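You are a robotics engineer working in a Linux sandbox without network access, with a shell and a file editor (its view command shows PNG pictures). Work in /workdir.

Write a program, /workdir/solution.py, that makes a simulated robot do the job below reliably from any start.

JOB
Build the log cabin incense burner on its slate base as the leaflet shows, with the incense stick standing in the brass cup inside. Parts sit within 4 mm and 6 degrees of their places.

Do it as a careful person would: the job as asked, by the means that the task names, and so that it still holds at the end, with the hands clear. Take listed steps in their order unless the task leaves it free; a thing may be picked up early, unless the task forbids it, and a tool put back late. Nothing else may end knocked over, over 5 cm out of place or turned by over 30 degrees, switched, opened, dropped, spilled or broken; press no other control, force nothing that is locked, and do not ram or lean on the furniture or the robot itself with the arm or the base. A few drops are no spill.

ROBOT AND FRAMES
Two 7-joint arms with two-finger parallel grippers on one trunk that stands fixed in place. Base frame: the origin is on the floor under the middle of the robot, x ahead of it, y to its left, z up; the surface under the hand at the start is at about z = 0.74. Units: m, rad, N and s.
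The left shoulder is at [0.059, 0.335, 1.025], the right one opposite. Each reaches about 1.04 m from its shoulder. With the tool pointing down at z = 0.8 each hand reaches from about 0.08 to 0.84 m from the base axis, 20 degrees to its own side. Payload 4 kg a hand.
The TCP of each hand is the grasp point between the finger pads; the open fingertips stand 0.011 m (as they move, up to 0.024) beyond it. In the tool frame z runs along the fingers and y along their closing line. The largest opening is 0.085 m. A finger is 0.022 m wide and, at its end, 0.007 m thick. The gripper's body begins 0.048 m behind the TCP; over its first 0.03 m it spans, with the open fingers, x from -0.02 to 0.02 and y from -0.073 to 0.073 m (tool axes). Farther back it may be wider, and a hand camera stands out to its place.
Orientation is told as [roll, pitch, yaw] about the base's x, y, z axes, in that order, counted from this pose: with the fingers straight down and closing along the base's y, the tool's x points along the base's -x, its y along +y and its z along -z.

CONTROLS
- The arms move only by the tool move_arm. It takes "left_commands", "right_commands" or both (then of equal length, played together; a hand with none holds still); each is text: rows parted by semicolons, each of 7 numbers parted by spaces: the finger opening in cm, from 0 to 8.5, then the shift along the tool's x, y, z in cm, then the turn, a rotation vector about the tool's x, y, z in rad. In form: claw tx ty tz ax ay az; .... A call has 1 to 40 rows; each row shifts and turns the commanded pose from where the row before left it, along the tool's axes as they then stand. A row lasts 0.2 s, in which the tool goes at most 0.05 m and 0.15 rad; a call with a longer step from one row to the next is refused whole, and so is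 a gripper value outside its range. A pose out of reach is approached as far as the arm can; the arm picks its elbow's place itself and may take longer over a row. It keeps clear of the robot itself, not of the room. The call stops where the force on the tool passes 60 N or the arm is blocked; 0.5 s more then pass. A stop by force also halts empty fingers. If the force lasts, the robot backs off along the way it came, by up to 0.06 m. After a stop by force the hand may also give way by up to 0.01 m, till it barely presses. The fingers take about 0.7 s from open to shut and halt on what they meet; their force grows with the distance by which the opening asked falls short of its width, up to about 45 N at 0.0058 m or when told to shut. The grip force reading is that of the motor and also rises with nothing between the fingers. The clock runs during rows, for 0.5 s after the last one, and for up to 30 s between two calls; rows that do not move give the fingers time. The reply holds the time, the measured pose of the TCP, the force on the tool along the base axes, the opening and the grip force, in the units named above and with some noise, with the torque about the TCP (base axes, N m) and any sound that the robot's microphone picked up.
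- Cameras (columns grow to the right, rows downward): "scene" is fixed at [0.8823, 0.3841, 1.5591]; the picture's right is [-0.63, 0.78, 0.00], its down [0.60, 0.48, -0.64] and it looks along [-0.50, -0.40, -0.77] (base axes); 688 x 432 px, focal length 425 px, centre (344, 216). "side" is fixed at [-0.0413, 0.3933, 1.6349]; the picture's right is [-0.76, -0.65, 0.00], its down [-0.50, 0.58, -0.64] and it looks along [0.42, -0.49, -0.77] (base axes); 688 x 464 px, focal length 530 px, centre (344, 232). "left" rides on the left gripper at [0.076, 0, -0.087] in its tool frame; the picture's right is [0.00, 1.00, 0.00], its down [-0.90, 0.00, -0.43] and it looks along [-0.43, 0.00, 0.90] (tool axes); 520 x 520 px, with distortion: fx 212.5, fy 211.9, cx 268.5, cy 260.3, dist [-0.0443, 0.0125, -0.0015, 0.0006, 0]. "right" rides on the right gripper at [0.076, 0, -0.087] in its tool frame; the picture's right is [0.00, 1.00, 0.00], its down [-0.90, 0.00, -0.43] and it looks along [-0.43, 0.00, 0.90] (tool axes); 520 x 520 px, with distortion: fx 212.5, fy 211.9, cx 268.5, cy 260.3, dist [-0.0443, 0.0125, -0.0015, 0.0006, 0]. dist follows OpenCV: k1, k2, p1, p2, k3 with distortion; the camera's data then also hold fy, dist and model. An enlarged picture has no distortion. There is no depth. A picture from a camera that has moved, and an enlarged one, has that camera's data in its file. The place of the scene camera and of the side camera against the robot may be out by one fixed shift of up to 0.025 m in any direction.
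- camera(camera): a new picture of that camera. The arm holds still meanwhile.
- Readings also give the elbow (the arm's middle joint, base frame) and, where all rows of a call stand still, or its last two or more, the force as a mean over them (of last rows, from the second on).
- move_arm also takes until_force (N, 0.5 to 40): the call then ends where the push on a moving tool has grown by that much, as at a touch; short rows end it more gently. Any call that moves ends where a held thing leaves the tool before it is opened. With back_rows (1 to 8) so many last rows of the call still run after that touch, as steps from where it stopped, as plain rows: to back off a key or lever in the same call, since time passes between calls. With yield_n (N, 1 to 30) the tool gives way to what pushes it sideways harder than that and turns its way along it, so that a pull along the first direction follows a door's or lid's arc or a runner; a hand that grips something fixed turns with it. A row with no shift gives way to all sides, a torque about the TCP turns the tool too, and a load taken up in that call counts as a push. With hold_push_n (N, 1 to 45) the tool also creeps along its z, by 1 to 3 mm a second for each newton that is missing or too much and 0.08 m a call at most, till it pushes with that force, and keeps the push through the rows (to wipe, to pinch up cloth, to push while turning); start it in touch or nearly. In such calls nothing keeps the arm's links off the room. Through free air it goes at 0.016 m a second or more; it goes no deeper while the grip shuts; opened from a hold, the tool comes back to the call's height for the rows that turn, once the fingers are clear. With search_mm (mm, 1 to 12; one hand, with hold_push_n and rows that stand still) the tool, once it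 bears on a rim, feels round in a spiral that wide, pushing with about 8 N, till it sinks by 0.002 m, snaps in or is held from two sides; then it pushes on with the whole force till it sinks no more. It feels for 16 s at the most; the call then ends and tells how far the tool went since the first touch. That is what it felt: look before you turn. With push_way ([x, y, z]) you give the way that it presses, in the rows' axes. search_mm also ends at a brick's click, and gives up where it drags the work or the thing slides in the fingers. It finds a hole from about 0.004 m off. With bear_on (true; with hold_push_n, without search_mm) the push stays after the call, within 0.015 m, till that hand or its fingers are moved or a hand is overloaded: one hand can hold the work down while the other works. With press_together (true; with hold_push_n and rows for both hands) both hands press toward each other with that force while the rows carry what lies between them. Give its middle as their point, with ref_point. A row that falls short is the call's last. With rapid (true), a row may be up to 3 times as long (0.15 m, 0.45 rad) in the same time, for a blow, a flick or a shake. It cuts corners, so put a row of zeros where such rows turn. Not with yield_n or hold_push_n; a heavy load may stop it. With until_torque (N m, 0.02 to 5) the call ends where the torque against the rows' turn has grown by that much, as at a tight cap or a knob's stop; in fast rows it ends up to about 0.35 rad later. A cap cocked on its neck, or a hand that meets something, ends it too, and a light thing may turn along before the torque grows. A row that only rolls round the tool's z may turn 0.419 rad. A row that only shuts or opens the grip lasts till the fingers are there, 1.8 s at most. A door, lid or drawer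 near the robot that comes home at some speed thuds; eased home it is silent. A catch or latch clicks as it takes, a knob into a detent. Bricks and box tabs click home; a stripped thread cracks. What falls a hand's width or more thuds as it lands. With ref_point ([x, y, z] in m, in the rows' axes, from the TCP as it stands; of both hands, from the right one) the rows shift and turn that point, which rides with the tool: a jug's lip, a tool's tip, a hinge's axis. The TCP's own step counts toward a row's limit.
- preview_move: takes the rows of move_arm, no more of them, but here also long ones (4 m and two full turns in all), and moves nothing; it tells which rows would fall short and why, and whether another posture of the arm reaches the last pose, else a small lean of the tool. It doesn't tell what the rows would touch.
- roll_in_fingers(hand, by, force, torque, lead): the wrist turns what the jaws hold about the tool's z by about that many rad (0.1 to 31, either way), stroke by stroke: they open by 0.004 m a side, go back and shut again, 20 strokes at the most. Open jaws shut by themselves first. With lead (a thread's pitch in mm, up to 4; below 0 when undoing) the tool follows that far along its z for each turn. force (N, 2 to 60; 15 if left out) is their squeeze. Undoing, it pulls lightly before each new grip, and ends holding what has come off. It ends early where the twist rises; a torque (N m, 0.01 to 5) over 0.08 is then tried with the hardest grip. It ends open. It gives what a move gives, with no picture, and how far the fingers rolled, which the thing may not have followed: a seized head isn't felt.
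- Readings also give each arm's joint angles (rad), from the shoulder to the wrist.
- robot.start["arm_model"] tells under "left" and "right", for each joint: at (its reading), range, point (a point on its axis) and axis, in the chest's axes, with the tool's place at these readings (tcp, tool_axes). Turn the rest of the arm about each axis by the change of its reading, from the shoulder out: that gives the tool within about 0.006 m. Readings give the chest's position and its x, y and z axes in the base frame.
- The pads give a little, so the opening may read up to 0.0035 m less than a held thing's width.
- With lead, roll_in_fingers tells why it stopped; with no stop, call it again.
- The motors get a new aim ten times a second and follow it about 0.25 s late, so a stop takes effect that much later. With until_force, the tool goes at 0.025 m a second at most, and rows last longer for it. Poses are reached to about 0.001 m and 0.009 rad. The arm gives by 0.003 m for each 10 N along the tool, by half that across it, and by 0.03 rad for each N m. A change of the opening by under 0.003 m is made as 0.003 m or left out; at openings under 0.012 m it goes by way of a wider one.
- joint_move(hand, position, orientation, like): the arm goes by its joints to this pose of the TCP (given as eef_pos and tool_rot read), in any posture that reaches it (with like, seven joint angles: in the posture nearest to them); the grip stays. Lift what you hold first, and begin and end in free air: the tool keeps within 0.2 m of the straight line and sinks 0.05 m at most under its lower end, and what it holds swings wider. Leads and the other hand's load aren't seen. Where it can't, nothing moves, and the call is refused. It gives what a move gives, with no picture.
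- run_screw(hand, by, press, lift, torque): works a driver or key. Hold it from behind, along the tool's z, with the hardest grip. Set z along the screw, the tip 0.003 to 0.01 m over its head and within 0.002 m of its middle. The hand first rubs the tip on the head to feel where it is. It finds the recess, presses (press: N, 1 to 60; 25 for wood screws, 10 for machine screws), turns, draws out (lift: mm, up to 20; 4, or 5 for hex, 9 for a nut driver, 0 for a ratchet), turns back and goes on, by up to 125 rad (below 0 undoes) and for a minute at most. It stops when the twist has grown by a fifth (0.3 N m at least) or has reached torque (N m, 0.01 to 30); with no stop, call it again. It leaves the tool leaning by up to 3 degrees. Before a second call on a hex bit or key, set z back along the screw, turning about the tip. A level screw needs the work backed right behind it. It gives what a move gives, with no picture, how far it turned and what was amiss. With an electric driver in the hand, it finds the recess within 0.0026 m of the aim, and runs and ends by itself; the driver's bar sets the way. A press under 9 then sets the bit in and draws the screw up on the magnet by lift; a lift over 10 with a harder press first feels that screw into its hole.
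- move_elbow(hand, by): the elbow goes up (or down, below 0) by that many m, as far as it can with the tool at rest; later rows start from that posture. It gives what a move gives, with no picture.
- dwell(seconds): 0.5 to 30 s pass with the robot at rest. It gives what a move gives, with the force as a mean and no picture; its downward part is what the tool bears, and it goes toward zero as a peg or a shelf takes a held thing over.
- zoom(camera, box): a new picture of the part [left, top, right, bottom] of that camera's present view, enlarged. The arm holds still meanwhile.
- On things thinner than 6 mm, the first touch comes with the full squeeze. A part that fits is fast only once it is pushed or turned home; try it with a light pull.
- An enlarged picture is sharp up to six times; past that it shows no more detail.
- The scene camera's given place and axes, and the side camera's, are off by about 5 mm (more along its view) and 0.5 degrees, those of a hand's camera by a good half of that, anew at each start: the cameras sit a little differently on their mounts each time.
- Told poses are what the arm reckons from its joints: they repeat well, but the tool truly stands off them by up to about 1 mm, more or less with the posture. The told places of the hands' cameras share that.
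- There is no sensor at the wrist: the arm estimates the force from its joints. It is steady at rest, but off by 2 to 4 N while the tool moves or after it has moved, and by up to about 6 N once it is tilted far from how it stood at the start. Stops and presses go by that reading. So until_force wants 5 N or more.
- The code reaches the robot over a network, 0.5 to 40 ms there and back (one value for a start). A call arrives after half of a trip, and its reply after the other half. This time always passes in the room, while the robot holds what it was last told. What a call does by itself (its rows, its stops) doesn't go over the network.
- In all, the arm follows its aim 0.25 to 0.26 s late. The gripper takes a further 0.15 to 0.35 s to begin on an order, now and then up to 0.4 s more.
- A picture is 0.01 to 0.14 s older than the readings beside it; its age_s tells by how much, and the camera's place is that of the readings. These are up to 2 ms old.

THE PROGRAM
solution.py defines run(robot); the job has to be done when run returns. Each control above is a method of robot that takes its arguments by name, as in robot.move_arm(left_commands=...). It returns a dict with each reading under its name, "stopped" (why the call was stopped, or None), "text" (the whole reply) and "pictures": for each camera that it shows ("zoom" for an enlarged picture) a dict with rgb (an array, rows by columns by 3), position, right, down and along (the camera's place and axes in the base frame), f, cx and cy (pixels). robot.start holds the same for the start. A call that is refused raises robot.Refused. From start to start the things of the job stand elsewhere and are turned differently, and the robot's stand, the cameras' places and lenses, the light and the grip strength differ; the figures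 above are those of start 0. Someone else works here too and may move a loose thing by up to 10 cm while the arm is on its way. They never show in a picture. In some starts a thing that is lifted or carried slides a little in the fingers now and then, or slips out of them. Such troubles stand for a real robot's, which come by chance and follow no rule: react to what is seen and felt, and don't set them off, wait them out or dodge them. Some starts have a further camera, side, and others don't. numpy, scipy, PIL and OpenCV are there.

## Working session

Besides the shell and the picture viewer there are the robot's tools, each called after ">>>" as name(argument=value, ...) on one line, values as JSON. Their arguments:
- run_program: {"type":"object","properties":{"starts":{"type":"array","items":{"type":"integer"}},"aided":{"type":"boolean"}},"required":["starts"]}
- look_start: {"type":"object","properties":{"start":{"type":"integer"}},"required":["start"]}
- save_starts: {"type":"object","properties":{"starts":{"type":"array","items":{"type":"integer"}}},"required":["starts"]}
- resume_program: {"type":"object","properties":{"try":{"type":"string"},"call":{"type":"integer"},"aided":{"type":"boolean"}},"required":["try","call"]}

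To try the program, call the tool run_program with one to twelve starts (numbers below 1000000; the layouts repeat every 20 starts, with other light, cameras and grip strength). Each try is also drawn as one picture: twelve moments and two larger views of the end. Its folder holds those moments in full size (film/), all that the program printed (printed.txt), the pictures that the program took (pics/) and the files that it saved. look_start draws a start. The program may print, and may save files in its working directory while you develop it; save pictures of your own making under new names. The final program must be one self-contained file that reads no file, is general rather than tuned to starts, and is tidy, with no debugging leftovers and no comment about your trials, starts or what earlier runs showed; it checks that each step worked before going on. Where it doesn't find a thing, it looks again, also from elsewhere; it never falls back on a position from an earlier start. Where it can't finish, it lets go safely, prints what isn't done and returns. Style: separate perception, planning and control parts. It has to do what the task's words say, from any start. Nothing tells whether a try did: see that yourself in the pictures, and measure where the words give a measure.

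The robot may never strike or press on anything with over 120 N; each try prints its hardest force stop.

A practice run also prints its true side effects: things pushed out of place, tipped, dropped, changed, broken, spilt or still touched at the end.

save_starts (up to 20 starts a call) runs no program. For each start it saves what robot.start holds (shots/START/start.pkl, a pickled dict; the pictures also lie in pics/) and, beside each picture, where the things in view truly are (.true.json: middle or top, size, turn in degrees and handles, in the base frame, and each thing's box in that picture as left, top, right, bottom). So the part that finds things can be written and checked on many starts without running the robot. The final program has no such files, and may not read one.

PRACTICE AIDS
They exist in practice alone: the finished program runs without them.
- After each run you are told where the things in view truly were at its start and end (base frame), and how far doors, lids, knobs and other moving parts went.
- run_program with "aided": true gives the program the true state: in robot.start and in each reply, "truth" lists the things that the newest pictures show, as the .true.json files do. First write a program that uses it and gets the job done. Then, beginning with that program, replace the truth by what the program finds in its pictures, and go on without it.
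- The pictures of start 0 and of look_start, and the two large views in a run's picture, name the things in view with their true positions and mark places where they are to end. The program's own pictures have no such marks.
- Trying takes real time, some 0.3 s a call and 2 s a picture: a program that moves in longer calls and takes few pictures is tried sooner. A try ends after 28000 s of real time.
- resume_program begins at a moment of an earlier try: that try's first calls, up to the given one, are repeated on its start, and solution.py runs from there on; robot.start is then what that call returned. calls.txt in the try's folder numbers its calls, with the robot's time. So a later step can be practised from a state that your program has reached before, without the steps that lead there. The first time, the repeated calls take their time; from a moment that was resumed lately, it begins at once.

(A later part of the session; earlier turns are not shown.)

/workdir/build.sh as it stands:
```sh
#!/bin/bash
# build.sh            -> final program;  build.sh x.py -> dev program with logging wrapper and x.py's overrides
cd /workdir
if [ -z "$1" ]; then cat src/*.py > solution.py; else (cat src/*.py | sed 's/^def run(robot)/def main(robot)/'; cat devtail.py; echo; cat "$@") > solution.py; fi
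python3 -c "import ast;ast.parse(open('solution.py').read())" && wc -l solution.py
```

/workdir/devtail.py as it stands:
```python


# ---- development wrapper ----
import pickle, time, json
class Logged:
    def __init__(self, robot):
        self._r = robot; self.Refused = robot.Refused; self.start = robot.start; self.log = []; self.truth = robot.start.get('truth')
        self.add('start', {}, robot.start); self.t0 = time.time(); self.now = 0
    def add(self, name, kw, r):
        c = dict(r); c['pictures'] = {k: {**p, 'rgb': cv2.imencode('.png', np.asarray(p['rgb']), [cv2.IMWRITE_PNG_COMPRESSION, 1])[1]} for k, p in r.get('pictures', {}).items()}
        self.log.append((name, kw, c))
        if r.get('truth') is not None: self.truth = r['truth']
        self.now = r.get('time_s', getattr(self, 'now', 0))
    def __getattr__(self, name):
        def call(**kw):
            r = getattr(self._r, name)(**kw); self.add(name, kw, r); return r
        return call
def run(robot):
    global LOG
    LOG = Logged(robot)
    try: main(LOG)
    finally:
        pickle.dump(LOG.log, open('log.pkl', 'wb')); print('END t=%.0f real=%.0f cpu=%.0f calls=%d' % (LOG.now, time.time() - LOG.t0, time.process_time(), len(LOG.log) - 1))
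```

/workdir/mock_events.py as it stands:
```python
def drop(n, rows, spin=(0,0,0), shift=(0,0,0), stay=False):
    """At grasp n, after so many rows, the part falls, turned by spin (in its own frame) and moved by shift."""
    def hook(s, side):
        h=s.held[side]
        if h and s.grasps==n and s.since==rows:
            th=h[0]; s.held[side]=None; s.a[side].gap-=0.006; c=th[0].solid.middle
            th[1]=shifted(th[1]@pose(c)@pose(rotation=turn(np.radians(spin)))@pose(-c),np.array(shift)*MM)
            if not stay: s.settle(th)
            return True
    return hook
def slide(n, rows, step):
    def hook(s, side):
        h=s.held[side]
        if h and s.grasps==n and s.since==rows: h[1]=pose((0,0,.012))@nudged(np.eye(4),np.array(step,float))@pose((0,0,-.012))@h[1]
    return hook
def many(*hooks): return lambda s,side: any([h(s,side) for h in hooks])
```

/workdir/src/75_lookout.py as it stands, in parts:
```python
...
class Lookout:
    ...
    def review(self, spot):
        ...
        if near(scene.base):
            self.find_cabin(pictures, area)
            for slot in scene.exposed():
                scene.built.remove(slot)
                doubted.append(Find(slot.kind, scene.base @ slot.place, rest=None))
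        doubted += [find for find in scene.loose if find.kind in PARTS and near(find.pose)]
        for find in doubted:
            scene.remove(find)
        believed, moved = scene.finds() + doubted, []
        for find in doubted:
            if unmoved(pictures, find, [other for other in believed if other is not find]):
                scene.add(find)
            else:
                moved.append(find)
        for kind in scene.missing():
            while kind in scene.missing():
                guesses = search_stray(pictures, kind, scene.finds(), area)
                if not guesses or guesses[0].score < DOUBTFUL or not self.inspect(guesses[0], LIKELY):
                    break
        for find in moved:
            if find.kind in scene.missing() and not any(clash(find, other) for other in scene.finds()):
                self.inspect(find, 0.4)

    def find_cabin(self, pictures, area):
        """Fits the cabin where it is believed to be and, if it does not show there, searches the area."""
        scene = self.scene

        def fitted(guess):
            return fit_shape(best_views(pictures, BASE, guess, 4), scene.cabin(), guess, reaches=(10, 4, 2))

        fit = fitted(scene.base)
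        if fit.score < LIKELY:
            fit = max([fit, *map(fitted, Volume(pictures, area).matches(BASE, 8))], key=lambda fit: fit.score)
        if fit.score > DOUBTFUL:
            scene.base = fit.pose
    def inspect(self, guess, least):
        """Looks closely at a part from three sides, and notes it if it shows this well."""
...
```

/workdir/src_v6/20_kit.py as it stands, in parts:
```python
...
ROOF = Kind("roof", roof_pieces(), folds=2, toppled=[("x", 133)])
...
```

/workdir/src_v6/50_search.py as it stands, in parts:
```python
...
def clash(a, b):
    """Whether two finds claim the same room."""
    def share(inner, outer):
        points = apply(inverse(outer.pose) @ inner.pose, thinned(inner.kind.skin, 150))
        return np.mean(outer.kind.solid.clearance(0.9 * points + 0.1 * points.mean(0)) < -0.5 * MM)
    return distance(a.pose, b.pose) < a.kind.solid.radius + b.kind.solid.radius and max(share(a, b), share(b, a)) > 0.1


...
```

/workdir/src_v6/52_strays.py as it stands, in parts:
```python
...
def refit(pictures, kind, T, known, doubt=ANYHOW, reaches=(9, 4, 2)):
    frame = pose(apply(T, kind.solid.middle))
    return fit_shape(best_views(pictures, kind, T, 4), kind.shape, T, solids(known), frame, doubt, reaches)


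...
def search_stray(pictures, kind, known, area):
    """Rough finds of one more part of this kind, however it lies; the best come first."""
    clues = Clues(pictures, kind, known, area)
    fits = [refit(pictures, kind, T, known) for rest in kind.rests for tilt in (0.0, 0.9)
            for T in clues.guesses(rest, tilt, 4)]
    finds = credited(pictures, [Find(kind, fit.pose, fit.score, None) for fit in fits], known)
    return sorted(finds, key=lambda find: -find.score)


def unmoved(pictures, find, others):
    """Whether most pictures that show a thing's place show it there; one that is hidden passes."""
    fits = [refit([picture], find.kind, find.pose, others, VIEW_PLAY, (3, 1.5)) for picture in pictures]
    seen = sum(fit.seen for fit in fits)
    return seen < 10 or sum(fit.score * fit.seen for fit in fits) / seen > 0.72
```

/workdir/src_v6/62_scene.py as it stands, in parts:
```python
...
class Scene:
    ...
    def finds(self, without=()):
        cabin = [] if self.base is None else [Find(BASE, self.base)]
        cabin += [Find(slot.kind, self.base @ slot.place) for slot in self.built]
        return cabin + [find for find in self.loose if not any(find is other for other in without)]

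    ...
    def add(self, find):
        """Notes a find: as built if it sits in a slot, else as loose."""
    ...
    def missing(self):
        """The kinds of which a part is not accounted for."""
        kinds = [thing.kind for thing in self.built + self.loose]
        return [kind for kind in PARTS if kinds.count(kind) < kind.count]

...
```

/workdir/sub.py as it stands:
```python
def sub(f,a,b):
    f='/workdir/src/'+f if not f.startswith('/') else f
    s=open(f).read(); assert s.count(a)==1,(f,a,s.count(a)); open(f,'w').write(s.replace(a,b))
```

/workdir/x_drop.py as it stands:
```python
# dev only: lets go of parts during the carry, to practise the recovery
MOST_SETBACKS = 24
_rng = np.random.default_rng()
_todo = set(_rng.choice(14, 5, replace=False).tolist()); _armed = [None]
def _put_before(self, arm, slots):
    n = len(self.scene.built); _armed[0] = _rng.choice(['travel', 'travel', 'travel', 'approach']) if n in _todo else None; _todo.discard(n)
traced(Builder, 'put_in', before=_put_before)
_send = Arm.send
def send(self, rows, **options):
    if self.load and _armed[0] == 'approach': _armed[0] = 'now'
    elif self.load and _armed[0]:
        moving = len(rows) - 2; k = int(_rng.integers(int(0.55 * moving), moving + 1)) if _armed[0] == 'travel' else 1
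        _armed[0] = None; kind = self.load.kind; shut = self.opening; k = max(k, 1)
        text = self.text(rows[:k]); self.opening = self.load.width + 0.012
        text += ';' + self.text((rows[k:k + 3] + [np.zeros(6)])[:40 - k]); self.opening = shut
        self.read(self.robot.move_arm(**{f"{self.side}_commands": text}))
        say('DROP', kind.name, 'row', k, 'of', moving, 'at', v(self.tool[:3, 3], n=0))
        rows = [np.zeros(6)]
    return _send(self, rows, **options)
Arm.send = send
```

```bash
cd /workdir && export OMP_NUM_THREADS=1; python3 - <<'E'
from sub import sub
sub('52_strays.py','''    fits = [refit(pictures, kind, T, known) for rest in kind.rests for tilt in (0.0, 0.9)
''','''    reaches = (30, 22, 15, 9, 4, 2) if kind is ROOF else (9, 4, 2)
    fits = [refit(pictures, kind, T, known, reaches=reaches) for rest in kind.rests for tilt in (0.0, 0.9)
''')
sub('75_lookout.py','''        believed, moved = scene.finds() + doubted, []
        for find in doubted:
            if unmoved(pictures, find, [other for other in believed if other is not find]):
                scene.add(find)
            else:
                moved.append(find)
''','''        moved = self.confirm(pictures, doubted)
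''')
sub('75_lookout.py','''        for find in moved:
            if find.kind in scene.missing() and not any(clash(find, other) for other in scene.finds()):
                self.inspect(find, 0.4)
''','''        for find in moved:
            if find.kind in scene.missing() and not any(clash(find, other) for other in scene.finds()):
                if self.confirm(pictures, [find]):
                    self.inspect(find, 0.4)

    def confirm(self, pictures, finds):
        """Notes those of the finds that show where they were, or are hidden there; gives the others."""
        believed, moved = self.scene.finds() + finds, []
        for find in finds:
            if unmoved(pictures, find, [other for other in believed if other is not find]):
                self.scene.add(find)
            else:
                moved.append(find)
        return moved
''')
E
sed -n '/def review/,/def find_cabin/p' src/75_lookout.py; python3 mkresume.py 022_start59 429 12 && ./build.sh x_trace.py x_resume.py; sed -n 425,432p runs/022_start59/calls.txt | cut -c1-100
```

```text
    def review(self, spot):
        """Makes sure of everything near a spot, from four sides."""
        scene, arm = self.scene, self.crew.arm_for(spot)
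        out = unit(spot - arm.reach.shoulder[:2])
        pictures = [self.view(arm, spot + ahead * out + aside * out[::-1] * [-1, 1], REVIEW_HEIGHT)
                    for ahead, aside in ((-0.04, 0.0), (0.05, 0.12), (0.14, 0.0), (0.05, -0.12))]
        area = np.array([spot - REVIEW_REACH, spot + REVIEW_REACH])

        def near(T):
            return np.linalg.norm(T[:2, 3] - spot) < REVIEW_REACH - 0.04

        doubted = []
        if near(scene.base):
            self.find_cabin(pictures, area)
            for slot in scene.exposed():
                scene.built.remove(slot)
                doubted.append(Find(slot.kind, scene.base @ slot.place, rest=None))
        doubted += [find for find in scene.loose if find.kind in PARTS and near(find.pose)]
        for find in doubted:
            scene.remove(find)
        moved = self.confirm(pictures, doubted)
        for kind in scene.missing():
            while kind in scene.missing():
                guesses = search_stray(pictures, kind, scene.finds(), area)
                if not guesses or guesses[0].score < DOUBTFUL or not self.inspect(guesses[0], LIKELY):
                    break
        for find in moved:
            if find.kind in scene.missing() and not any(clash(find, other) for other in scene.finds()):
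                if self.confirm(pictures, [find]):
                    self.inspect(find, 0.4)

    def confirm(self, pictures, finds):
        """Notes those of the finds that show where they were, or are hidden there; gives the others."""
        believed, moved = self.scene.finds() + finds, []
        for find in finds:
            if unmoved(pictures, find, [other for other in believed if other is not find]):
                self.scene.add(find)
            else:
                moved.append(find)
        return moved

    def find_cabin(self, pictures, area):
[0, 1, 2, 3, 4, 5, 6, 7, 8, 9, 10, 11, 12] ['chimney', 'leaflet']
2226 solution.py
425 677.0 s zoom
426 678.8 s move_arm
427 678.8 s zoom
428 680.6 s move_arm
429 680.6 s zoom
430 684.9 s move_arm
431 684.9 s zoom
432 686.9 s move_arm
```

```bash
cd /workdir && export OMP_NUM_THREADS=1; python3 mkresume.py 022_start59 437 12 && ./build.sh x_trace.py x_resume.py
```

```text
[0, 1, 2, 3, 4, 5, 6, 7, 8, 9, 10, 11] ['chimney', 'leaflet']
2226 solution.py
```

>>> resume_program(try="022_start59", call=437, aided=true)

```text
start 59: the program ran to its end; ended at 950 s after 140 calls; force stops 0; side effects: none; picture: runs/023_start59/film.png
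truly, at the start (base frame, m): slate base middle [0.605, -0.035, 0.754], turned -92.0 degrees; incense stick middle [0.447, -0.074, 0.755], turned 63.0 degrees; short notched log middle [0.417, -0.194, 0.753], turned -1.0 degrees; long notched log middle [0.372, 0.297, 0.753], turned -94.0 degrees; short notched log middle [0.435, -0.26, 0.753], turned -9.0 degrees; long notched log middle [0.444, 0.334, 0.753], turned -100.0 degrees; short notched log middle [0.479, -0.336, 0.753], turned 16.0 degrees; long notched log middle [0.523, 0.281, 0.753], turned -91.0 degrees; short notched log middle [0.543, -0.504, 0.753], turned -142.0 degrees; long notched log middle [0.566, 0.28, 0.753], turned -90.0 degrees; cabin gable middle [0.744, 0.184, 0.772], turned 66.0 degrees; cabin gable middle [0.683, 0.336, 0.772], turned 4.0 degrees; cabin doorway middle [0.428, 0.136, 0.768], turned -33.0 degrees; cabin roof middle [0.692, -0.288, 0.786], turned -89.0 degrees; stone chimney middle [0.447, 0.068, 0.757], turned 31.0 degrees; log cabin leaflet middle [0.904, -0.024, 0.873], turned -92.0 degrees
truly, at the end (base frame, m): slate base middle [0.605, -0.035, 0.754], turned -92.0 degrees; incense stick middle [0.62, -0.035, 0.774], turned 97.0 degrees; short notched log middle [0.622, 0.034, 0.769], turned -3.0 degrees; long notched log middle [0.67, -0.038, 0.782], turned 88.0 degrees; short notched log middle [0.623, 0.034, 0.795], turned 178.0 degrees; long notched log middle [0.57, -0.034, 0.782], turned -92.0 degrees; short notched log middle [0.617, -0.105, 0.769], turned -2.0 degrees; long notched log middle [0.671, -0.038, 0.808], turned 88.0 degrees; short notched log middle [0.618, -0.106, 0.795], turned 178.0 degrees; long notched log middle [0.571, -0.035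, 0.808], turned -92.0 degrees; cabin gable middle [0.62, -0.108, 0.84], turned -2.0 degrees; cabin gable middle [0.623, 0.033, 0.84], turned -1.0 degrees; cabin doorway middle [0.539, -0.031, 0.784], turned -92.0 degrees; cabin roof middle [0.712, -0.081, 0.836], turned -93.0 degrees; stone chimney middle [0.447, 0.068, 0.757], turned 31.0 degrees
stopped: there is no way to take the roof
not done: roof, chimney
END t=950 real=454 cpu=97 calls=140
```

```bash
cd /workdir && cut -c1-190 runs/023_start59/trace.txt | head -90
```

```text
 691.4 #1 REVIEW [380 0]
 699.7 #9    stray 1s roof -> none
 699.7 #9 reviewed 2s built 12 missing ['roof']
 699.7 #9 REVIEW [380 260]
 714.2 #18    stray 1s roof -> none
 714.2 #18 reviewed 2s built 12 missing ['roof']
 714.2 #18 REVIEW [380 -260]
 727.7 #27    stray 1s roof -> none
 727.7 #27 reviewed 1s built 12 missing ['roof']
 727.7 #27 REVIEW [380 500]
 738.8 #36    stray 1s roof -> none
 738.8 #36 reviewed 2s built 12 missing ['roof']
 738.8 #36 REVIEW [380 -500]
 750.0 #45    stray 2s roof -> none
 750.0 #45 reviewed 2s built 12 missing ['roof']
 750.0 #45 REVIEW [620 0]
 760.7 #53    fit fitted slate base s0.48 n729 d [0.6 -0.6 -0.1] [0.1 0.1 0.2]
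 760.7 #53    fit fitted slate base s0.05 n637 d [-1.5 -12.3 -0.1] [-0.0 0.0 0.4]
 760.7 #53    fit fitted slate base s0.07 n561 d [4.8 -0.7 0.0] [0.0 -0.0 -1.2]
 760.7 #53    fit fitted slate base s0.02 n708 d [0.4 0.0 0.0] [0.0 -0.0 -0.4]
 760.7 #53    fit fitted slate base s0.03 n512 d [-0.2 -3.9 -0.0] [-0.0 -0.0 -1.5]
 760.7 #53    fit fitted slate base s0.10 n593 d [8.9 0.1 0.1] [0.0 -0.0 -3.7]
 760.7 #53    fit fitted slate base s0.02 n720 d [-1.8 -1.6 0.0] [0.0 -0.0 -2.0]
 760.7 #53    fit fitted slate base s0.06 n477 d [1.9 3.8 0.0] [0.0 -0.0 -2.9]
 760.7 #53    fit fitted slate base s0.06 n630 d [1.3 -5.1 0.2] [0.0 -0.0 5.9]
 760.7 #53    MOVED incense stick 1.00 [619 -35 774] rNone up[-0.00 -0.00 1.00];
 760.7 #53    MOVED doorway 1.00 [539 -31 784] rNone up[-0.00 -0.00 1.00];
 760.7 #53    MOVED gable 1.00 [622 35 840] rNone up[-0.00 0.00 1.00];
 760.7 #53    MOVED gable 1.00 [616 -105 840] rNone up[-0.00 0.00 1.00];
 760.7 #53    stray 6s roof -> roof 0.81 [712 -80 836] rNone up[0.01 0.77 0.64];
 777.5 #59    stray 6s roof -> roof 0.58 [721 -81 862] rNone up[0.01 0.34 -0.94];
 777.5 #59    explain roof 0.38 [640 -76 851] rNone up[0.00 -0.45 0.89];
 777.5 #59 INSPECT 7s False roof 0.38 [640 -76 851] rNone up[0.00 -0.45 0.89]; TRUE cabin [712 -81 836] y-93.0 t50
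 777.5 #59    stray 2s gable -> gable 0.32 [585 -118 820] rNone up[0.74 0.58 -0.33];
 792.8 #65    stray 2s gable -> gable 0.20 [618 -184 773] rNone up[-0.61 0.69 -0.39];
 792.8 #65    explain gable 0.03 [616 -181 769] r2 up[-0.57 0.00 -0.82];
 792.8 #65 INSPECT 3s False gable 0.03 [616 -181 769] r2 up[-0.57 0.00 -0.82]; TRUE cabin [620 -108 840] y-2.0 t0
 792.8 #65    stray 4s doorway -> doorway 0.77 [538 -30 783] rNone up[0.01 -0.01 1.00];
 806.0 #71    stray 7s doorway -> doorway 0.90 [538 -29 783] rNone up[0.00 -0.00 1.00];
 806.0 #71    explain doorway 0.89 [539 -31 784] rNone up[-0.00 -0.00 1.00];
 806.0 #71 INSPECT 8s True doorway 0.89 [539 -31 784] rNone up[-0.00 -0.00 1.00]; TRUE cabin [539 -31 784] y-92.0 t0
 806.0 #71    stray 1s incense stick -> none
 806.0 #71    MOVED gable 1.00 [622 35 840] rNone up[-0.00 0.00 1.00];
 821.7 #77    stray 2s gable -> none
 821.7 #77    explain gable 0.69 [622 35 840] rNone up[-0.00 0.00 1.00];
 821.7 #77 INSPECT 2s True gable 0.69 [622 35 840] rNone up[-0.00 0.00 1.00]; TRUE cabin [623 33 840] y-1.0 t0
 821.7 #77    MOVED gable 1.00 [616 -105 840] rNone up[-0.00 0.00 1.00];
 829.9 #83    stray 2s gable -> none
 829.9 #83    explain gable 0.41 [616 -105 840] rNone up[-0.00 0.00 1.00];
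 829.9 #83 INSPECT 3s True gable 0.41 [616 -105 840] rNone up[-0.00 0.00 1.00]; TRUE cabin [620 -108 840] y-2.0 t0
 829.9 #83 reviewed 40s built 11 missing ['roof', 'incense stick']
 829.9 #83 REVIEW [620 260]
 844.1 #92    stray 2s roof -> none
 844.1 #92    stray 1s incense stick -> none
 844.1 #92 reviewed 3s built 11 missing ['roof', 'incense stick']
 844.1 #92 REVIEW [620 -260]
 858.4 #101    stray 4s roof -> roof 0.87 [712 -80 837] rNone up[0.00 -0.77 0.64];
 869.5 #107    stray 6s roof -> roof 0.67 [721 -81 863] rNone up[0.01 0.35 -0.94];
 869.5 #107    explain roof 0.76 [712 -80 836] rNone up[-0.00 -0.77 0.64];
 869.5 #107 INSPECT 7s True roof 0.76 [712 -80 836] rNone up[-0.00 -0.77 0.64]; TRUE cabin [712 -81 836] y-93.0 t50
 869.5 #107    stray 1s incense stick -> none
 869.5 #107 reviewed 13s built 11 missing ['incense stick'] roof 0.76 [712 -80 836] rNone up[-0.00 -0.77 0.64];
 869.5 #107 REVIEW [620 500]
 889.6 #116    stray 1s incense stick -> none
 889.6 #116 reviewed 1s built 11 missing ['incense stick'] roof 0.76 [712 -80 836] rNone up[-0.00 -0.77 0.64];
 889.6 #116 REVIEW [620 -500]
 901.4 #125    stray 1s incense stick -> none
 901.4 #125 reviewed 1s built 11 missing ['incense stick'] roof 0.76 [712 -80 836] rNone up[-0.00 -0.77 0.64];
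 901.4 #125 REVIEW [380 0]
 911.7 #133    stray 2s incense stick -> incense stick 0.65 [619 -36 772] rNone up[0.03 -0.08 -1.00];
 919.6 #139    stray 3s incense stick -> incense stick 0.75 [620 -45 766] rNone up[0.30 0.24 -0.92];
 919.6 #139    explain incense stick 0.79 [619 -35 774] rNone up[-0.00 -0.00 1.00];
 919.6 #139 INSPECT 3s True incense stick 0.79 [619 -35 774] rNone up[-0.00 -0.00 1.00]; TRUE incense [620 -35 774] y97.0 t0
 919.6 #139 reviewed 5s built 12 missing [] roof 0.76 [712 -80 836] rNone up[-0.00 -0.77 0.64];
 919.6 #139 PICK 0s none 752
 919.6 #139 PICK 0s none 228
 919.6 #139 PICK 0s none 752
 919.6 #139 PUSH None
 919.6 #139 PICK 0s none 752
```

```bash
cd /workdir && export OMP_NUM_THREADS=1; ./build.sh x_trace.py && timeout 560 python3 mock.py 3 2>&1 | tail -8; awk 'length>120' src/*.py
```

```text
2213 solution.py
placed long log err 0.7 0.5
placed doorway err 0.3 0.4
placed gable err 0.2 0.3
placed gable err 0.5 0.9
placed roof err 0.5 0.2
placed chimney err 0.2 0.2
the cabin is built
END t=313 real=174 cpu=173 calls=292
```

```bash
cd /workdir && export OMP_NUM_THREADS=1; ./build.sh x_trace.py x_drop.py; ls runs | tail -3
```

```text
2233 solution.py
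022_start59
023_start59
mock
```

>>> run_program(starts=[42,59,61,64,66,73], aided=true)

```text
start 42: the program ran to its end; ended at 1175 s after 717 calls; force stops 0; side effects: none; picture: runs/024_start42/film.png
truly, at the start (base frame, m): slate base middle [0.502, 0.068, 0.754], turned 114.0 degrees; incense stick middle [0.566, -0.104, 0.755], turned 27.0 degrees; short notched log middle [0.35, -0.152, 0.753], turned 9.0 degrees; long notched log middle [0.275, 0.296, 0.753], turned -100.0 degrees; short notched log middle [0.313, -0.227, 0.753], turned -1.0 degrees; long notched log middle [0.338, 0.351, 0.753], turned -94.0 degrees; short notched log middle [0.34, -0.27, 0.753], turned 0.0 degrees; long notched log middle [0.399, 0.356, 0.753], turned -93.0 degrees; short notched log middle [0.303, -0.438, 0.753], turned 78.0 degrees; long notched log middle [0.46, 0.357, 0.753], turned -84.0 degrees; cabin gable middle [0.521, 0.347, 0.772], turned -89.0 degrees; cabin gable middle [0.581, 0.431, 0.772], turned -93.0 degrees; cabin doorway middle [0.271, 0.116, 0.768], turned -101.0 degrees; cabin roof middle [0.556, -0.284, 0.786], turned -103.0 degrees; stone chimney middle [0.315, -0.046, 0.757], turned -165.0 degrees
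truly, at the end (base frame, m): slate base middle [0.502, 0.068, 0.754], turned 114.0 degrees; incense stick middle [0.494, 0.062, 0.775], turned 38.0 degrees; short notched log middle [0.519, -0.001, 0.769], turned 25.0 degrees; long notched log middle [0.445, 0.041, 0.782], turned -65.0 degrees; short notched log middle [0.52, -0.001, 0.795], turned 24.0 degrees; long notched log middle [0.536, 0.083, 0.808], turned -66.0 degrees; short notched log middle [0.461, 0.126, 0.795], turned 25.0 degrees; long notched log middle [0.536, 0.083, 0.782], turned -65.0 degrees; short notched log middle [0.462, 0.126, 0.769], turned 25.0 degrees; long notched log middle [0.445, 0.041, 0.808], turned -66.0 degrees; cabin gable middle [0.524, 0.349, 0.772], turned -85.0 degrees; cabin gable middle [0.581, 0.431, 0.772], turned -93.0 degrees; cabin doorway middle [0.299, 0.061, 0.761], turned 0.0 degrees; cabin roof middle [0.556, -0.284, 0.786], turned -103.0 degrees; stone chimney middle [0.315, -0.046, 0.757], turned -165.0 degrees
the short log slipped out of the fingers; looking again
the short log slipped out of the fingers; looking again
the long log slipped out of the fingers; looking again
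the short log slipped out of the fingers; looking again
the doorway slipped out of the fingers; looking again
stopped: the incense stick was not found
not done: incense stick, doorway, gable, gable, roof, chimney
END t=1175 real=2227 cpu=302 calls=717

start 59: the program ran to its end; ended at 812 s after 492 calls; force stops 0; side effects: none; picture: runs/024_start59/film.png
truly, at the start (base frame, m): slate base middle [0.605, -0.035, 0.754], turned -92.0 degrees; incense stick middle [0.447, -0.074, 0.755], turned 63.0 degrees; short notched log middle [0.417, -0.194, 0.753], turned -1.0 degrees; long notched log middle [0.372, 0.297, 0.753], turned -94.0 degrees; short notched log middle [0.435, -0.26, 0.753], turned -9.0 degrees; long notched log middle [0.444, 0.334, 0.753], turned -100.0 degrees; short notched log middle [0.479, -0.336, 0.753], turned 16.0 degrees; long notched log middle [0.523, 0.281, 0.753], turned -91.0 degrees; short notched log middle [0.543, -0.504, 0.753], turned -142.0 degrees; long notched log middle [0.566, 0.28, 0.753], turned -90.0 degrees; cabin gable middle [0.744, 0.184, 0.772], turned 66.0 degrees; cabin gable middle [0.683, 0.336, 0.772], turned 4.0 degrees; cabin doorway middle [0.428, 0.136, 0.768], turned -33.0 degrees; cabin roof middle [0.692, -0.288, 0.786], turned -89.0 degrees; stone chimney middle [0.447, 0.068, 0.757], turned 31.0 degrees; log cabin leaflet middle [0.904, -0.024, 0.873], turned -92.0 degrees
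truly, at the end (base frame, m): slate base middle [0.605, -0.035, 0.754], turned -92.0 degrees; incense stick middle [0.619, -0.035, 0.774], turned 88.0 degrees; short notched log middle [0.622, 0.035, 0.769], turned -3.0 degrees; long notched log middle [0.669, -0.037, 0.782], turned 88.0 degrees; short notched log middle [0.622, 0.035, 0.795], turned -3.0 degrees; long notched log middle [0.569, -0.032, 0.782], turned -93.0 degrees; short notched log middle [0.615, -0.105, 0.795], turned -3.0 degrees; long notched log middle [0.668, -0.037, 0.808], turned 87.0 degrees; short notched log middle [0.616, -0.105, 0.769], turned -3.0 degrees; long notched log middle [0.568, -0.032, 0.808], turned -93.0 degrees; cabin gable middle [0.614, -0.104, 0.84], turned -3.0 degrees; cabin gable middle [0.622, 0.036, 0.84], turned -3.0 degrees; cabin doorway middle [0.539, -0.031, 0.784], turned -93.0 degrees; cabin roof middle [0.618, -0.035, 0.861], turned -93.0 degrees; stone chimney middle [0.618, -0.035, 0.91], turned 87.0 degrees
the short log slipped out of the fingers; looking again
the long log slipped out of the fingers; looking again
the gable slipped out of the fingers; looking again
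the roof slipped out of the fingers; looking again
the chimney slipped out of the fingers; looking again
the cabin is built
END t=812 real=1560 cpu=188 calls=492

start 61: the program ran to its end; ended at 927 s after 599 calls; force stops 0; side effects: burner chimney on the floor; picture: runs/024_start61/film.png
truly, at the start (base frame, m): slate base middle [0.594, 0.006, 0.754], turned -170.0 degrees; incense stick middle [0.675, -0.229, 0.755], turned -107.0 degrees; short notched log middle [0.511, -0.192, 0.753], turned -5.0 degrees; long notched log middle [0.426, 0.318, 0.753], turned -101.0 degrees; short notched log middle [0.39, -0.229, 0.753], turned 94.0 degrees; long notched log middle [0.492, 0.28, 0.753], turned -90.0 degrees; short notched log middle [0.53, -0.297, 0.753], turned 44.0 degrees; long notched log middle [0.55, 0.388, 0.753], turned -82.0 degrees; short notched log middle [0.497, -0.505, 0.753], turned 170.0 degrees; long notched log middle [0.63, 0.272, 0.753], turned -91.0 degrees; cabin gable middle [0.698, 0.235, 0.772], turned -97.0 degrees; cabin gable middle [0.82, 0.309, 0.772], turned -35.0 degrees; cabin doorway middle [0.56, 0.173, 0.768], turned -67.0 degrees; cabin roof middle [0.732, -0.381, 0.786], turned -107.0 degrees; stone chimney middle [0.418, -0.013, 0.757], turned -110.0 degrees
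truly, at the end (base frame, m): slate base middle [0.594, 0.006, 0.754], turned -170.0 degrees; incense stick middle [0.597, -0.007, 0.774], turned -86.0 degrees; short notched log middle [0.527, -0.019, 0.795], turned -81.0 degrees; long notched log middle [0.588, 0.042, 0.808], turned 10.0 degrees; short notched log middle [0.665, 0.004, 0.795], turned -80.0 degrees; long notched log middle [0.588, 0.042, 0.782], turned 10.0 degrees; short notched log middle [0.666, 0.005, 0.769], turned 100.0 degrees; long notched log middle [0.605, -0.056, 0.782], turned -170.0 degrees; short notched log middle [0.528, -0.019, 0.769], turned -80.0 degrees; long notched log middle [0.605, -0.056, 0.808], turned -170.0 degrees; cabin gable middle [0.528, -0.019, 0.84], turned -80.0 degrees; cabin gable middle [0.665, 0.005, 0.84], turned -81.0 degrees; cabin doorway middle [0.583, 0.072, 0.784], turned -170.0 degrees; cabin roof middle [0.597, -0.007, 0.861], turned -170.0 degrees; stone chimney middle [0.006, 0.335, 0.016], turned 66.0 degrees
the short log slipped out of the fingers; looking again
the short log slipped out of the fingers; looking again
the doorway slipped out of the fingers; looking again
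the roof is not where it was; looking again
the chimney slipped out of the fingers; looking again
stopped: the chimney was not found
not done: chimney
END t=926 real=1784 cpu=182 calls=599

start 64: the program ran to its end; ended at 874 s after 514 calls; force stops 0; side effects: none; picture: runs/024_start64/film.png
truly, at the start (base frame, m): slate base middle [0.538, 0.041, 0.754], turned -76.0 degrees; incense stick middle [0.305, -0.09, 0.755], turned -21.0 degrees; short notched log middle [0.415, -0.154, 0.753], turned 0.0 degrees; long notched log middle [0.289, 0.355, 0.753], turned -87.0 degrees; short notched log middle [0.387, -0.222, 0.753], turned -6.0 degrees; long notched log middle [0.429, 0.341, 0.753], turned -80.0 degrees; short notched log middle [0.403, -0.306, 0.753], turned -170.0 degrees; long notched log middle [0.353, 0.383, 0.753], turned 87.0 degrees; short notched log middle [0.452, -0.433, 0.753], turned -91.0 degrees; long notched log middle [0.714, 0.2, 0.753], turned 89.0 degrees; cabin gable middle [0.598, 0.269, 0.772], turned 79.0 degrees; cabin gable middle [0.605, 0.471, 0.772], turned -152.0 degrees; cabin doorway middle [0.375, -0.084, 0.768], turned 139.0 degrees; cabin roof middle [0.599, -0.264, 0.786], turned -90.0 degrees; stone chimney middle [0.361, -0.018, 0.757], turned 99.0 degrees
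truly, at the end (base frame, m): slate base middle [0.538, 0.041, 0.754], turned -76.0 degrees; incense stick middle [0.551, 0.044, 0.774], turned 11.0 degrees; short notched log middle [0.568, -0.024, 0.769], turned 13.0 degrees; long notched log middle [0.6, 0.056, 0.808], turned -76.0 degrees; short notched log middle [0.535, 0.112, 0.769], turned 14.0 degrees; long notched log middle [0.6, 0.055, 0.782], turned -77.0 degrees; short notched log middle [0.568, -0.024, 0.795], turned -166.0 degrees; long notched log middle [0.503, 0.032, 0.782], turned 103.0 degrees; short notched log middle [0.535, 0.112, 0.795], turned 14.0 degrees; long notched log middle [0.503, 0.032, 0.808], turned -76.0 degrees; cabin gable middle [0.535, 0.112, 0.84], turned 14.0 degrees; cabin gable middle [0.569, -0.023, 0.84], turned -166.0 degrees; cabin doorway middle [0.473, 0.025, 0.784], turned -76.0 degrees; cabin roof middle [0.552, 0.044, 0.861], turned -76.0 degrees; stone chimney middle [0.552, 0.044, 0.91], turned 104.0 degrees
the long log slipped out of the fingers; looking again
the long log slipped out of the fingers; looking again
the gable slipped out of the fingers; looking again
the gable slipped out of the fingers; looking again
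the roof slipped out of the fingers; looking again
the cabin is built
END t=874 real=1795 cpu=196 calls=514

start 66: the program ran to its end; ended at 988 s after 567 calls; force stops 0; side effects: none; picture: runs/024_start66/film.png
truly, at the start (base frame, m): slate base middle [0.506, 0.064, 0.754], turned 13.0 degrees; incense stick middle [0.519, -0.117, 0.755], turned -152.0 degrees; short notched log middle [0.357, -0.425, 0.753], turned -153.0 degrees; long notched log middle [0.293, 0.383, 0.753], turned -91.0 degrees; short notched log middle [0.313, -0.158, 0.753], turned 3.0 degrees; long notched log middle [0.343, 0.348, 0.753], turned -88.0 degrees; short notched log middle [0.332, -0.249, 0.753], turned 2.0 degrees; long notched log middle [0.408, 0.382, 0.753], turned -86.0 degrees; short notched log middle [0.296, -0.321, 0.753], turned 2.0 degrees; long notched log middle [0.476, 0.344, 0.753], turned -97.0 degrees; cabin gable middle [0.572, 0.309, 0.772], turned 96.0 degrees; cabin gable middle [0.717, 0.307, 0.772], turned 94.0 degrees; cabin doorway middle [0.267, -0.009, 0.768], turned 173.0 degrees; cabin roof middle [0.546, -0.252, 0.786], turned -87.0 degrees; stone chimney middle [0.306, 0.055, 0.757], turned -135.0 degrees
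truly, at the end (base frame, m): slate base middle [0.506, 0.064, 0.754], turned 13.0 degrees; incense stick middle [0.503, 0.078, 0.774], turned -126.0 degrees; short notched log middle [0.436, 0.063, 0.795], turned -77.0 degrees; long notched log middle [0.493, 0.127, 0.808], turned -168.0 degrees; short notched log middle [0.572, 0.093, 0.769], turned 103.0 degrees; long notched log middle [0.514, 0.029, 0.808], turned -168.0 degrees; short notched log middle [0.435, 0.063, 0.769], turned -77.0 degrees; long notched log middle [0.492, 0.126, 0.782], turned -167.0 degrees; short notched log middle [0.572, 0.093, 0.795], turned 102.0 degrees; long notched log middle [0.514, 0.029, 0.782], turned 13.0 degrees; cabin gable middle [0.435, 0.063, 0.84], turned -77.0 degrees; cabin gable middle [0.572, 0.094, 0.84], turned 102.0 degrees; cabin doorway middle [0.521, -0.001, 0.784], turned 12.0 degrees; cabin roof middle [0.503, 0.078, 0.861], turned -167.0 degrees; stone chimney middle [0.503, 0.078, 0.91], turned -168.0 degrees
the short log slipped out of the fingers; looking again
the long log slipped out of the fingers; looking again
the long log slipped out of the fingers; looking again
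the long log slipped out of the fingers; looking again
the gable slipped out of the fingers; looking again
the gable slipped out of the fingers; looking again
the cabin is built
END t=988 real=1977 cpu=251 calls=567

start 73: the program ran to its end; ended at 1039 s after 591 calls; force stops 0; side effects: none; picture: runs/024_start73/film.png
truly, at the start (base frame, m): slate base middle [0.472, 0.05, 0.754], turned -90.0 degrees; incense stick middle [0.334, -0.262, 0.755], turned 75.0 degrees; short notched log middle [0.318, 0.038, 0.753], turned 104.0 degrees; long notched log middle [0.278, 0.344, 0.753], turned -76.0 degrees; short notched log middle [0.315, -0.212, 0.753], turned 3.0 degrees; long notched log middle [0.353, 0.324, 0.753], turned -94.0 degrees; short notched log middle [0.551, -0.132, 0.753], turned -153.0 degrees; long notched log middle [0.404, 0.334, 0.753], turned -92.0 degrees; short notched log middle [0.414, -0.403, 0.753], turned -34.0 degrees; long notched log middle [0.658, 0.358, 0.753], turned 67.0 degrees; cabin gable middle [0.506, 0.422, 0.772], turned 77.0 degrees; cabin gable middle [0.628, 0.06, 0.772], turned 91.0 degrees; cabin doorway middle [0.565, 0.274, 0.768], turned -74.0 degrees; cabin roof middle [0.624, -0.335, 0.786], turned 112.0 degrees; stone chimney middle [0.297, 0.182, 0.757], turned 42.0 degrees; log cabin leaflet middle [0.79, 0.027, 0.873], turned -86.0 degrees
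truly, at the end (base frame, m): slate base middle [0.471, 0.05, 0.754], turned -90.0 degrees; incense stick middle [0.486, 0.05, 0.774], turned -108.0 degrees; short notched log middle [0.485, 0.119, 0.769], turned 0.0 degrees; long notched log middle [0.534, 0.049, 0.808], turned -90.0 degrees; short notched log middle [0.484, 0.119, 0.795], turned -180.0 degrees; long notched log middle [0.434, 0.05, 0.808], turned -90.0 degrees; short notched log middle [0.485, -0.02, 0.769], turned 180.0 degrees; long notched log middle [0.535, 0.05, 0.782], turned -90.0 degrees; short notched log middle [0.484, -0.021, 0.795], turned 0.0 degrees; long notched log middle [0.435, 0.05, 0.782], turned 90.0 degrees; cabin gable middle [0.484, -0.021, 0.84], turned 0.0 degrees; cabin gable middle [0.483, 0.119, 0.84], turned 0.0 degrees; cabin doorway middle [0.405, 0.049, 0.784], turned -90.0 degrees; cabin roof middle [0.483, 0.049, 0.861], turned 90.0 degrees; stone chimney middle [0.483, 0.049, 0.91], turned 0.0 degrees
the incense stick slipped out of the fingers; looking again
the incense stick may not sit right; looking again
the short log slipped out of the fingers; looking again
the long log slipped out of the fingers; looking again
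the long log slipped out of the fingers; looking again
the long log slipped out of the fingers; looking again
the gable slipped out of the fingers; looking again
the cabin is built
END t=1039 real=1978 cpu=316 calls=591
```

```bash
cd /workdir && grep -n "stick" runs/024_start42/trace.txt | cut -c1-200 | tail -50; echo; grep "TROUBLE\|DROP" runs/024_start42/trace.txt | cut -c1-160
```

```text
368: 854.7 #517    stray 1s incense stick -> none
369: 854.7 #517 reviewed 1s built 8 missing ['incense stick'] doorway 0.59 [481 72 785] rNone up[0.96 0.01 0.29];
377: 880.3 #532    stray 1s incense stick -> incense stick 0.81 [493 62 776] rNone up[0.12 0.20 0.97];
378: 894.9 #538    stray 3s incense stick -> incense stick 0.94 [493 61 774] rNone up[-0.19 0.21 0.96];
379: 894.9 #538    explain incense stick 0.28 [489 63 775] rNone up[0.00 0.00 1.00];
380: 894.9 #538 INSPECT 3s False incense stick 0.28 [489 63 775] rNone up[0.00 0.00 1.00]; TRUE incense [494 62 775] y39.0 t19
381: 894.9 #538 reviewed 16s built 8 missing ['incense stick'] doorway 0.62 [481 72 784] rNone up[0.96 0.01 0.29];
383: 905.9 #546    stray 1s incense stick -> incense stick 0.72 [493 60 772] rNone up[0.21 0.10 0.97];
384: 912.8 #552    stray 2s incense stick -> incense stick 0.91 [493 62 775] rNone up[-0.18 0.23 -0.96];
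385: 912.8 #552    explain incense stick 0.31 [489 63 775] rNone up[0.00 0.00 1.00];
386: 912.8 #552 INSPECT 3s False incense stick 0.31 [489 63 775] rNone up[0.00 0.00 1.00]; TRUE incense [494 62 775] y39.0 t19
387: 912.8 #552 reviewed 4s built 8 missing ['incense stick'] doorway 0.62 [481 72 784] rNone up[0.96 0.01 0.29];
389: 928.8 #561    stray 1s incense stick -> none
390: 928.8 #561 reviewed 1s built 8 missing ['incense stick'] doorway 0.62 [481 72 784] rNone up[0.96 0.01 0.29];
397: 949.5 #576    stray 1s incense stick -> none
398: 949.5 #576 reviewed 7s built 8 missing ['incense stick'] doorway 0.62 [481 72 784] rNone up[0.96 0.01 0.29];
400: 966.6 #585    stray 1s incense stick -> none
401: 966.6 #585 reviewed 1s built 8 missing ['incense stick'] doorway 0.62 [481 72 784] rNone up[0.96 0.01 0.29];
429:1020.3 #612    stray 2s incense stick -> incense stick 0.83 [492 62 777] rNone up[0.25 0.29 -0.92];
430:1034.0 #619    stray 3s incense stick -> incense stick 0.95 [493 62 775] rNone up[0.28 -0.22 -0.93];
431:1034.0 #619    explain incense stick 0.16 [489 63 775] rNone up[0.00 0.00 1.00];
432:1034.0 #619 INSPECT 3s False incense stick 0.16 [489 63 775] rNone up[0.00 0.00 1.00]; TRUE incense [494 62 775] y38.0 t21
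433:1034.0 #619 reviewed 5s built 8 missing ['incense stick'] doorway 0.83 [297 62 762] r4 up[1.00 0.00 -0.07];
435:1045.1 #627    stray 2s incense stick -> incense stick 0.79 [495 61 774] rNone up[0.24 0.03 0.97];
436:1052.7 #633    stray 3s incense stick -> incense stick 0.94 [494 62 774] rNone up[-0.29 0.16 0.94];
437:1052.7 #633    explain incense stick 0.11 [489 63 775] rNone up[0.00 0.00 1.00];
438:1052.7 #633 INSPECT 3s False incense stick 0.11 [489 63 775] rNone up[0.00 0.00 1.00]; TRUE incense [494 62 775] y38.0 t21
439:1052.7 #633 reviewed 5s built 8 missing ['incense stick'] doorway 0.83 [297 62 762] r4 up[1.00 0.00 -0.07];
441:1068.8 #642    stray 1s incense stick -> none
442:1068.8 #642 reviewed 1s built 8 missing ['incense stick'] doorway 0.83 [297 62 762] r4 up[1.00 0.00 -0.07];
444:1081.0 #651    stray 1s incense stick -> none
445:1081.0 #651 reviewed 1s built 8 missing ['incense stick'] doorway 0.83 [297 62 762] r4 up[1.00 0.00 -0.07];
447:1091.4 #660    stray 1s incense stick -> none
448:1091.4 #660 reviewed 1s built 8 missing ['incense stick'] doorway 0.83 [297 62 762] r4 up[1.00 0.00 -0.07];
451:1101.6 #668    stray 1s incense stick -> incense stick 0.80 [493 64 775] rNone up[-0.15 0.29 -0.95];
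452:1114.7 #675    stray 3s incense stick -> incense stick 0.94 [493 62 774] rNone up[0.33 0.04 -0.94];
453:1114.7 #675    explain incense stick 0.13 [489 63 775] rNone up[0.00 0.00 1.00];
454:1114.7 #675 INSPECT 3s False incense stick 0.13 [489 63 775] rNone up[0.00 0.00 1.00]; TRUE incense [494 62 775] y38.0 t21
455:1114.7 #675 reviewed 5s built 8 missing ['incense stick'] doorway 0.83 [297 62 762] r4 up[1.00 0.00 -0.07];
457:1125.5 #683    stray 1s incense stick -> incense stick 0.68 [493 62 774] rNone up[0.28 0.21 0.94];
458:1132.4 #689    stray 3s incense stick -> incense stick 0.92 [493 62 775] rNone up[0.31 0.07 -0.95];
459:1132.4 #689    explain incense stick 0.12 [489 63 775] rNone up[0.00 0.00 1.00];
460:1132.4 #689 INSPECT 3s False incense stick 0.12 [489 63 775] rNone up[0.00 0.00 1.00]; TRUE incense [494 62 775] y38.0 t21
461:1132.4 #689 reviewed 4s built 8 missing ['incense stick'] doorway 0.83 [297 62 762] r4 up[1.00 0.00 -0.07];
463:1148.0 #698    stray 1s incense stick -> none
464:1148.0 #698 reviewed 1s built 8 missing ['incense stick'] doorway 0.83 [297 62 762] r4 up[1.00 0.00 -0.07];
466:1159.5 #707    stray 1s incense stick -> none
467:1159.5 #707 reviewed 2s built 8 missing ['incense stick'] doorway 0.83 [297 62 762] r4 up[1.00 0.00 -0.07];
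469:1171.2 #716    stray 1s incense stick -> none
470:1171.2 #716 reviewed 1s built 8 missing ['incense stick'] doorway 0.83 [297 62 762] r4 up[1.00 0.00 -0.07];

  99.1 #55 DROP short log row 15 of 15 at [518 -2 823]
 100.2 #56 TROUBLE the short log slipped out of the fingers [518 -2 823] 5.9s after grasp []
 163.8 #86 DROP short log row 18 of 30 at [404 -72 841]
 165.2 #87 TROUBLE the short log slipped out of the fingers [404 -72 841] 6.5s after grasp []
 237.5 #134 DROP long log row 12 of 18 at [504 144 839]
 238.8 #135 TROUBLE the long log slipped out of the fingers [505 144 840] 5.2s after grasp []
 342.6 #200 DROP short log row 11 of 19 at [446 -82 859]
 343.7 #201 TROUBLE the short log slipped out of the fingers [446 -82 859] 4.9s after grasp []
 489.8 #295 DROP doorway row 28 of 38 at [474 101 907]
 490.9 #296 TROUBLE the doorway slipped out of the fingers [474 101 907] 8.3s after grasp []
```

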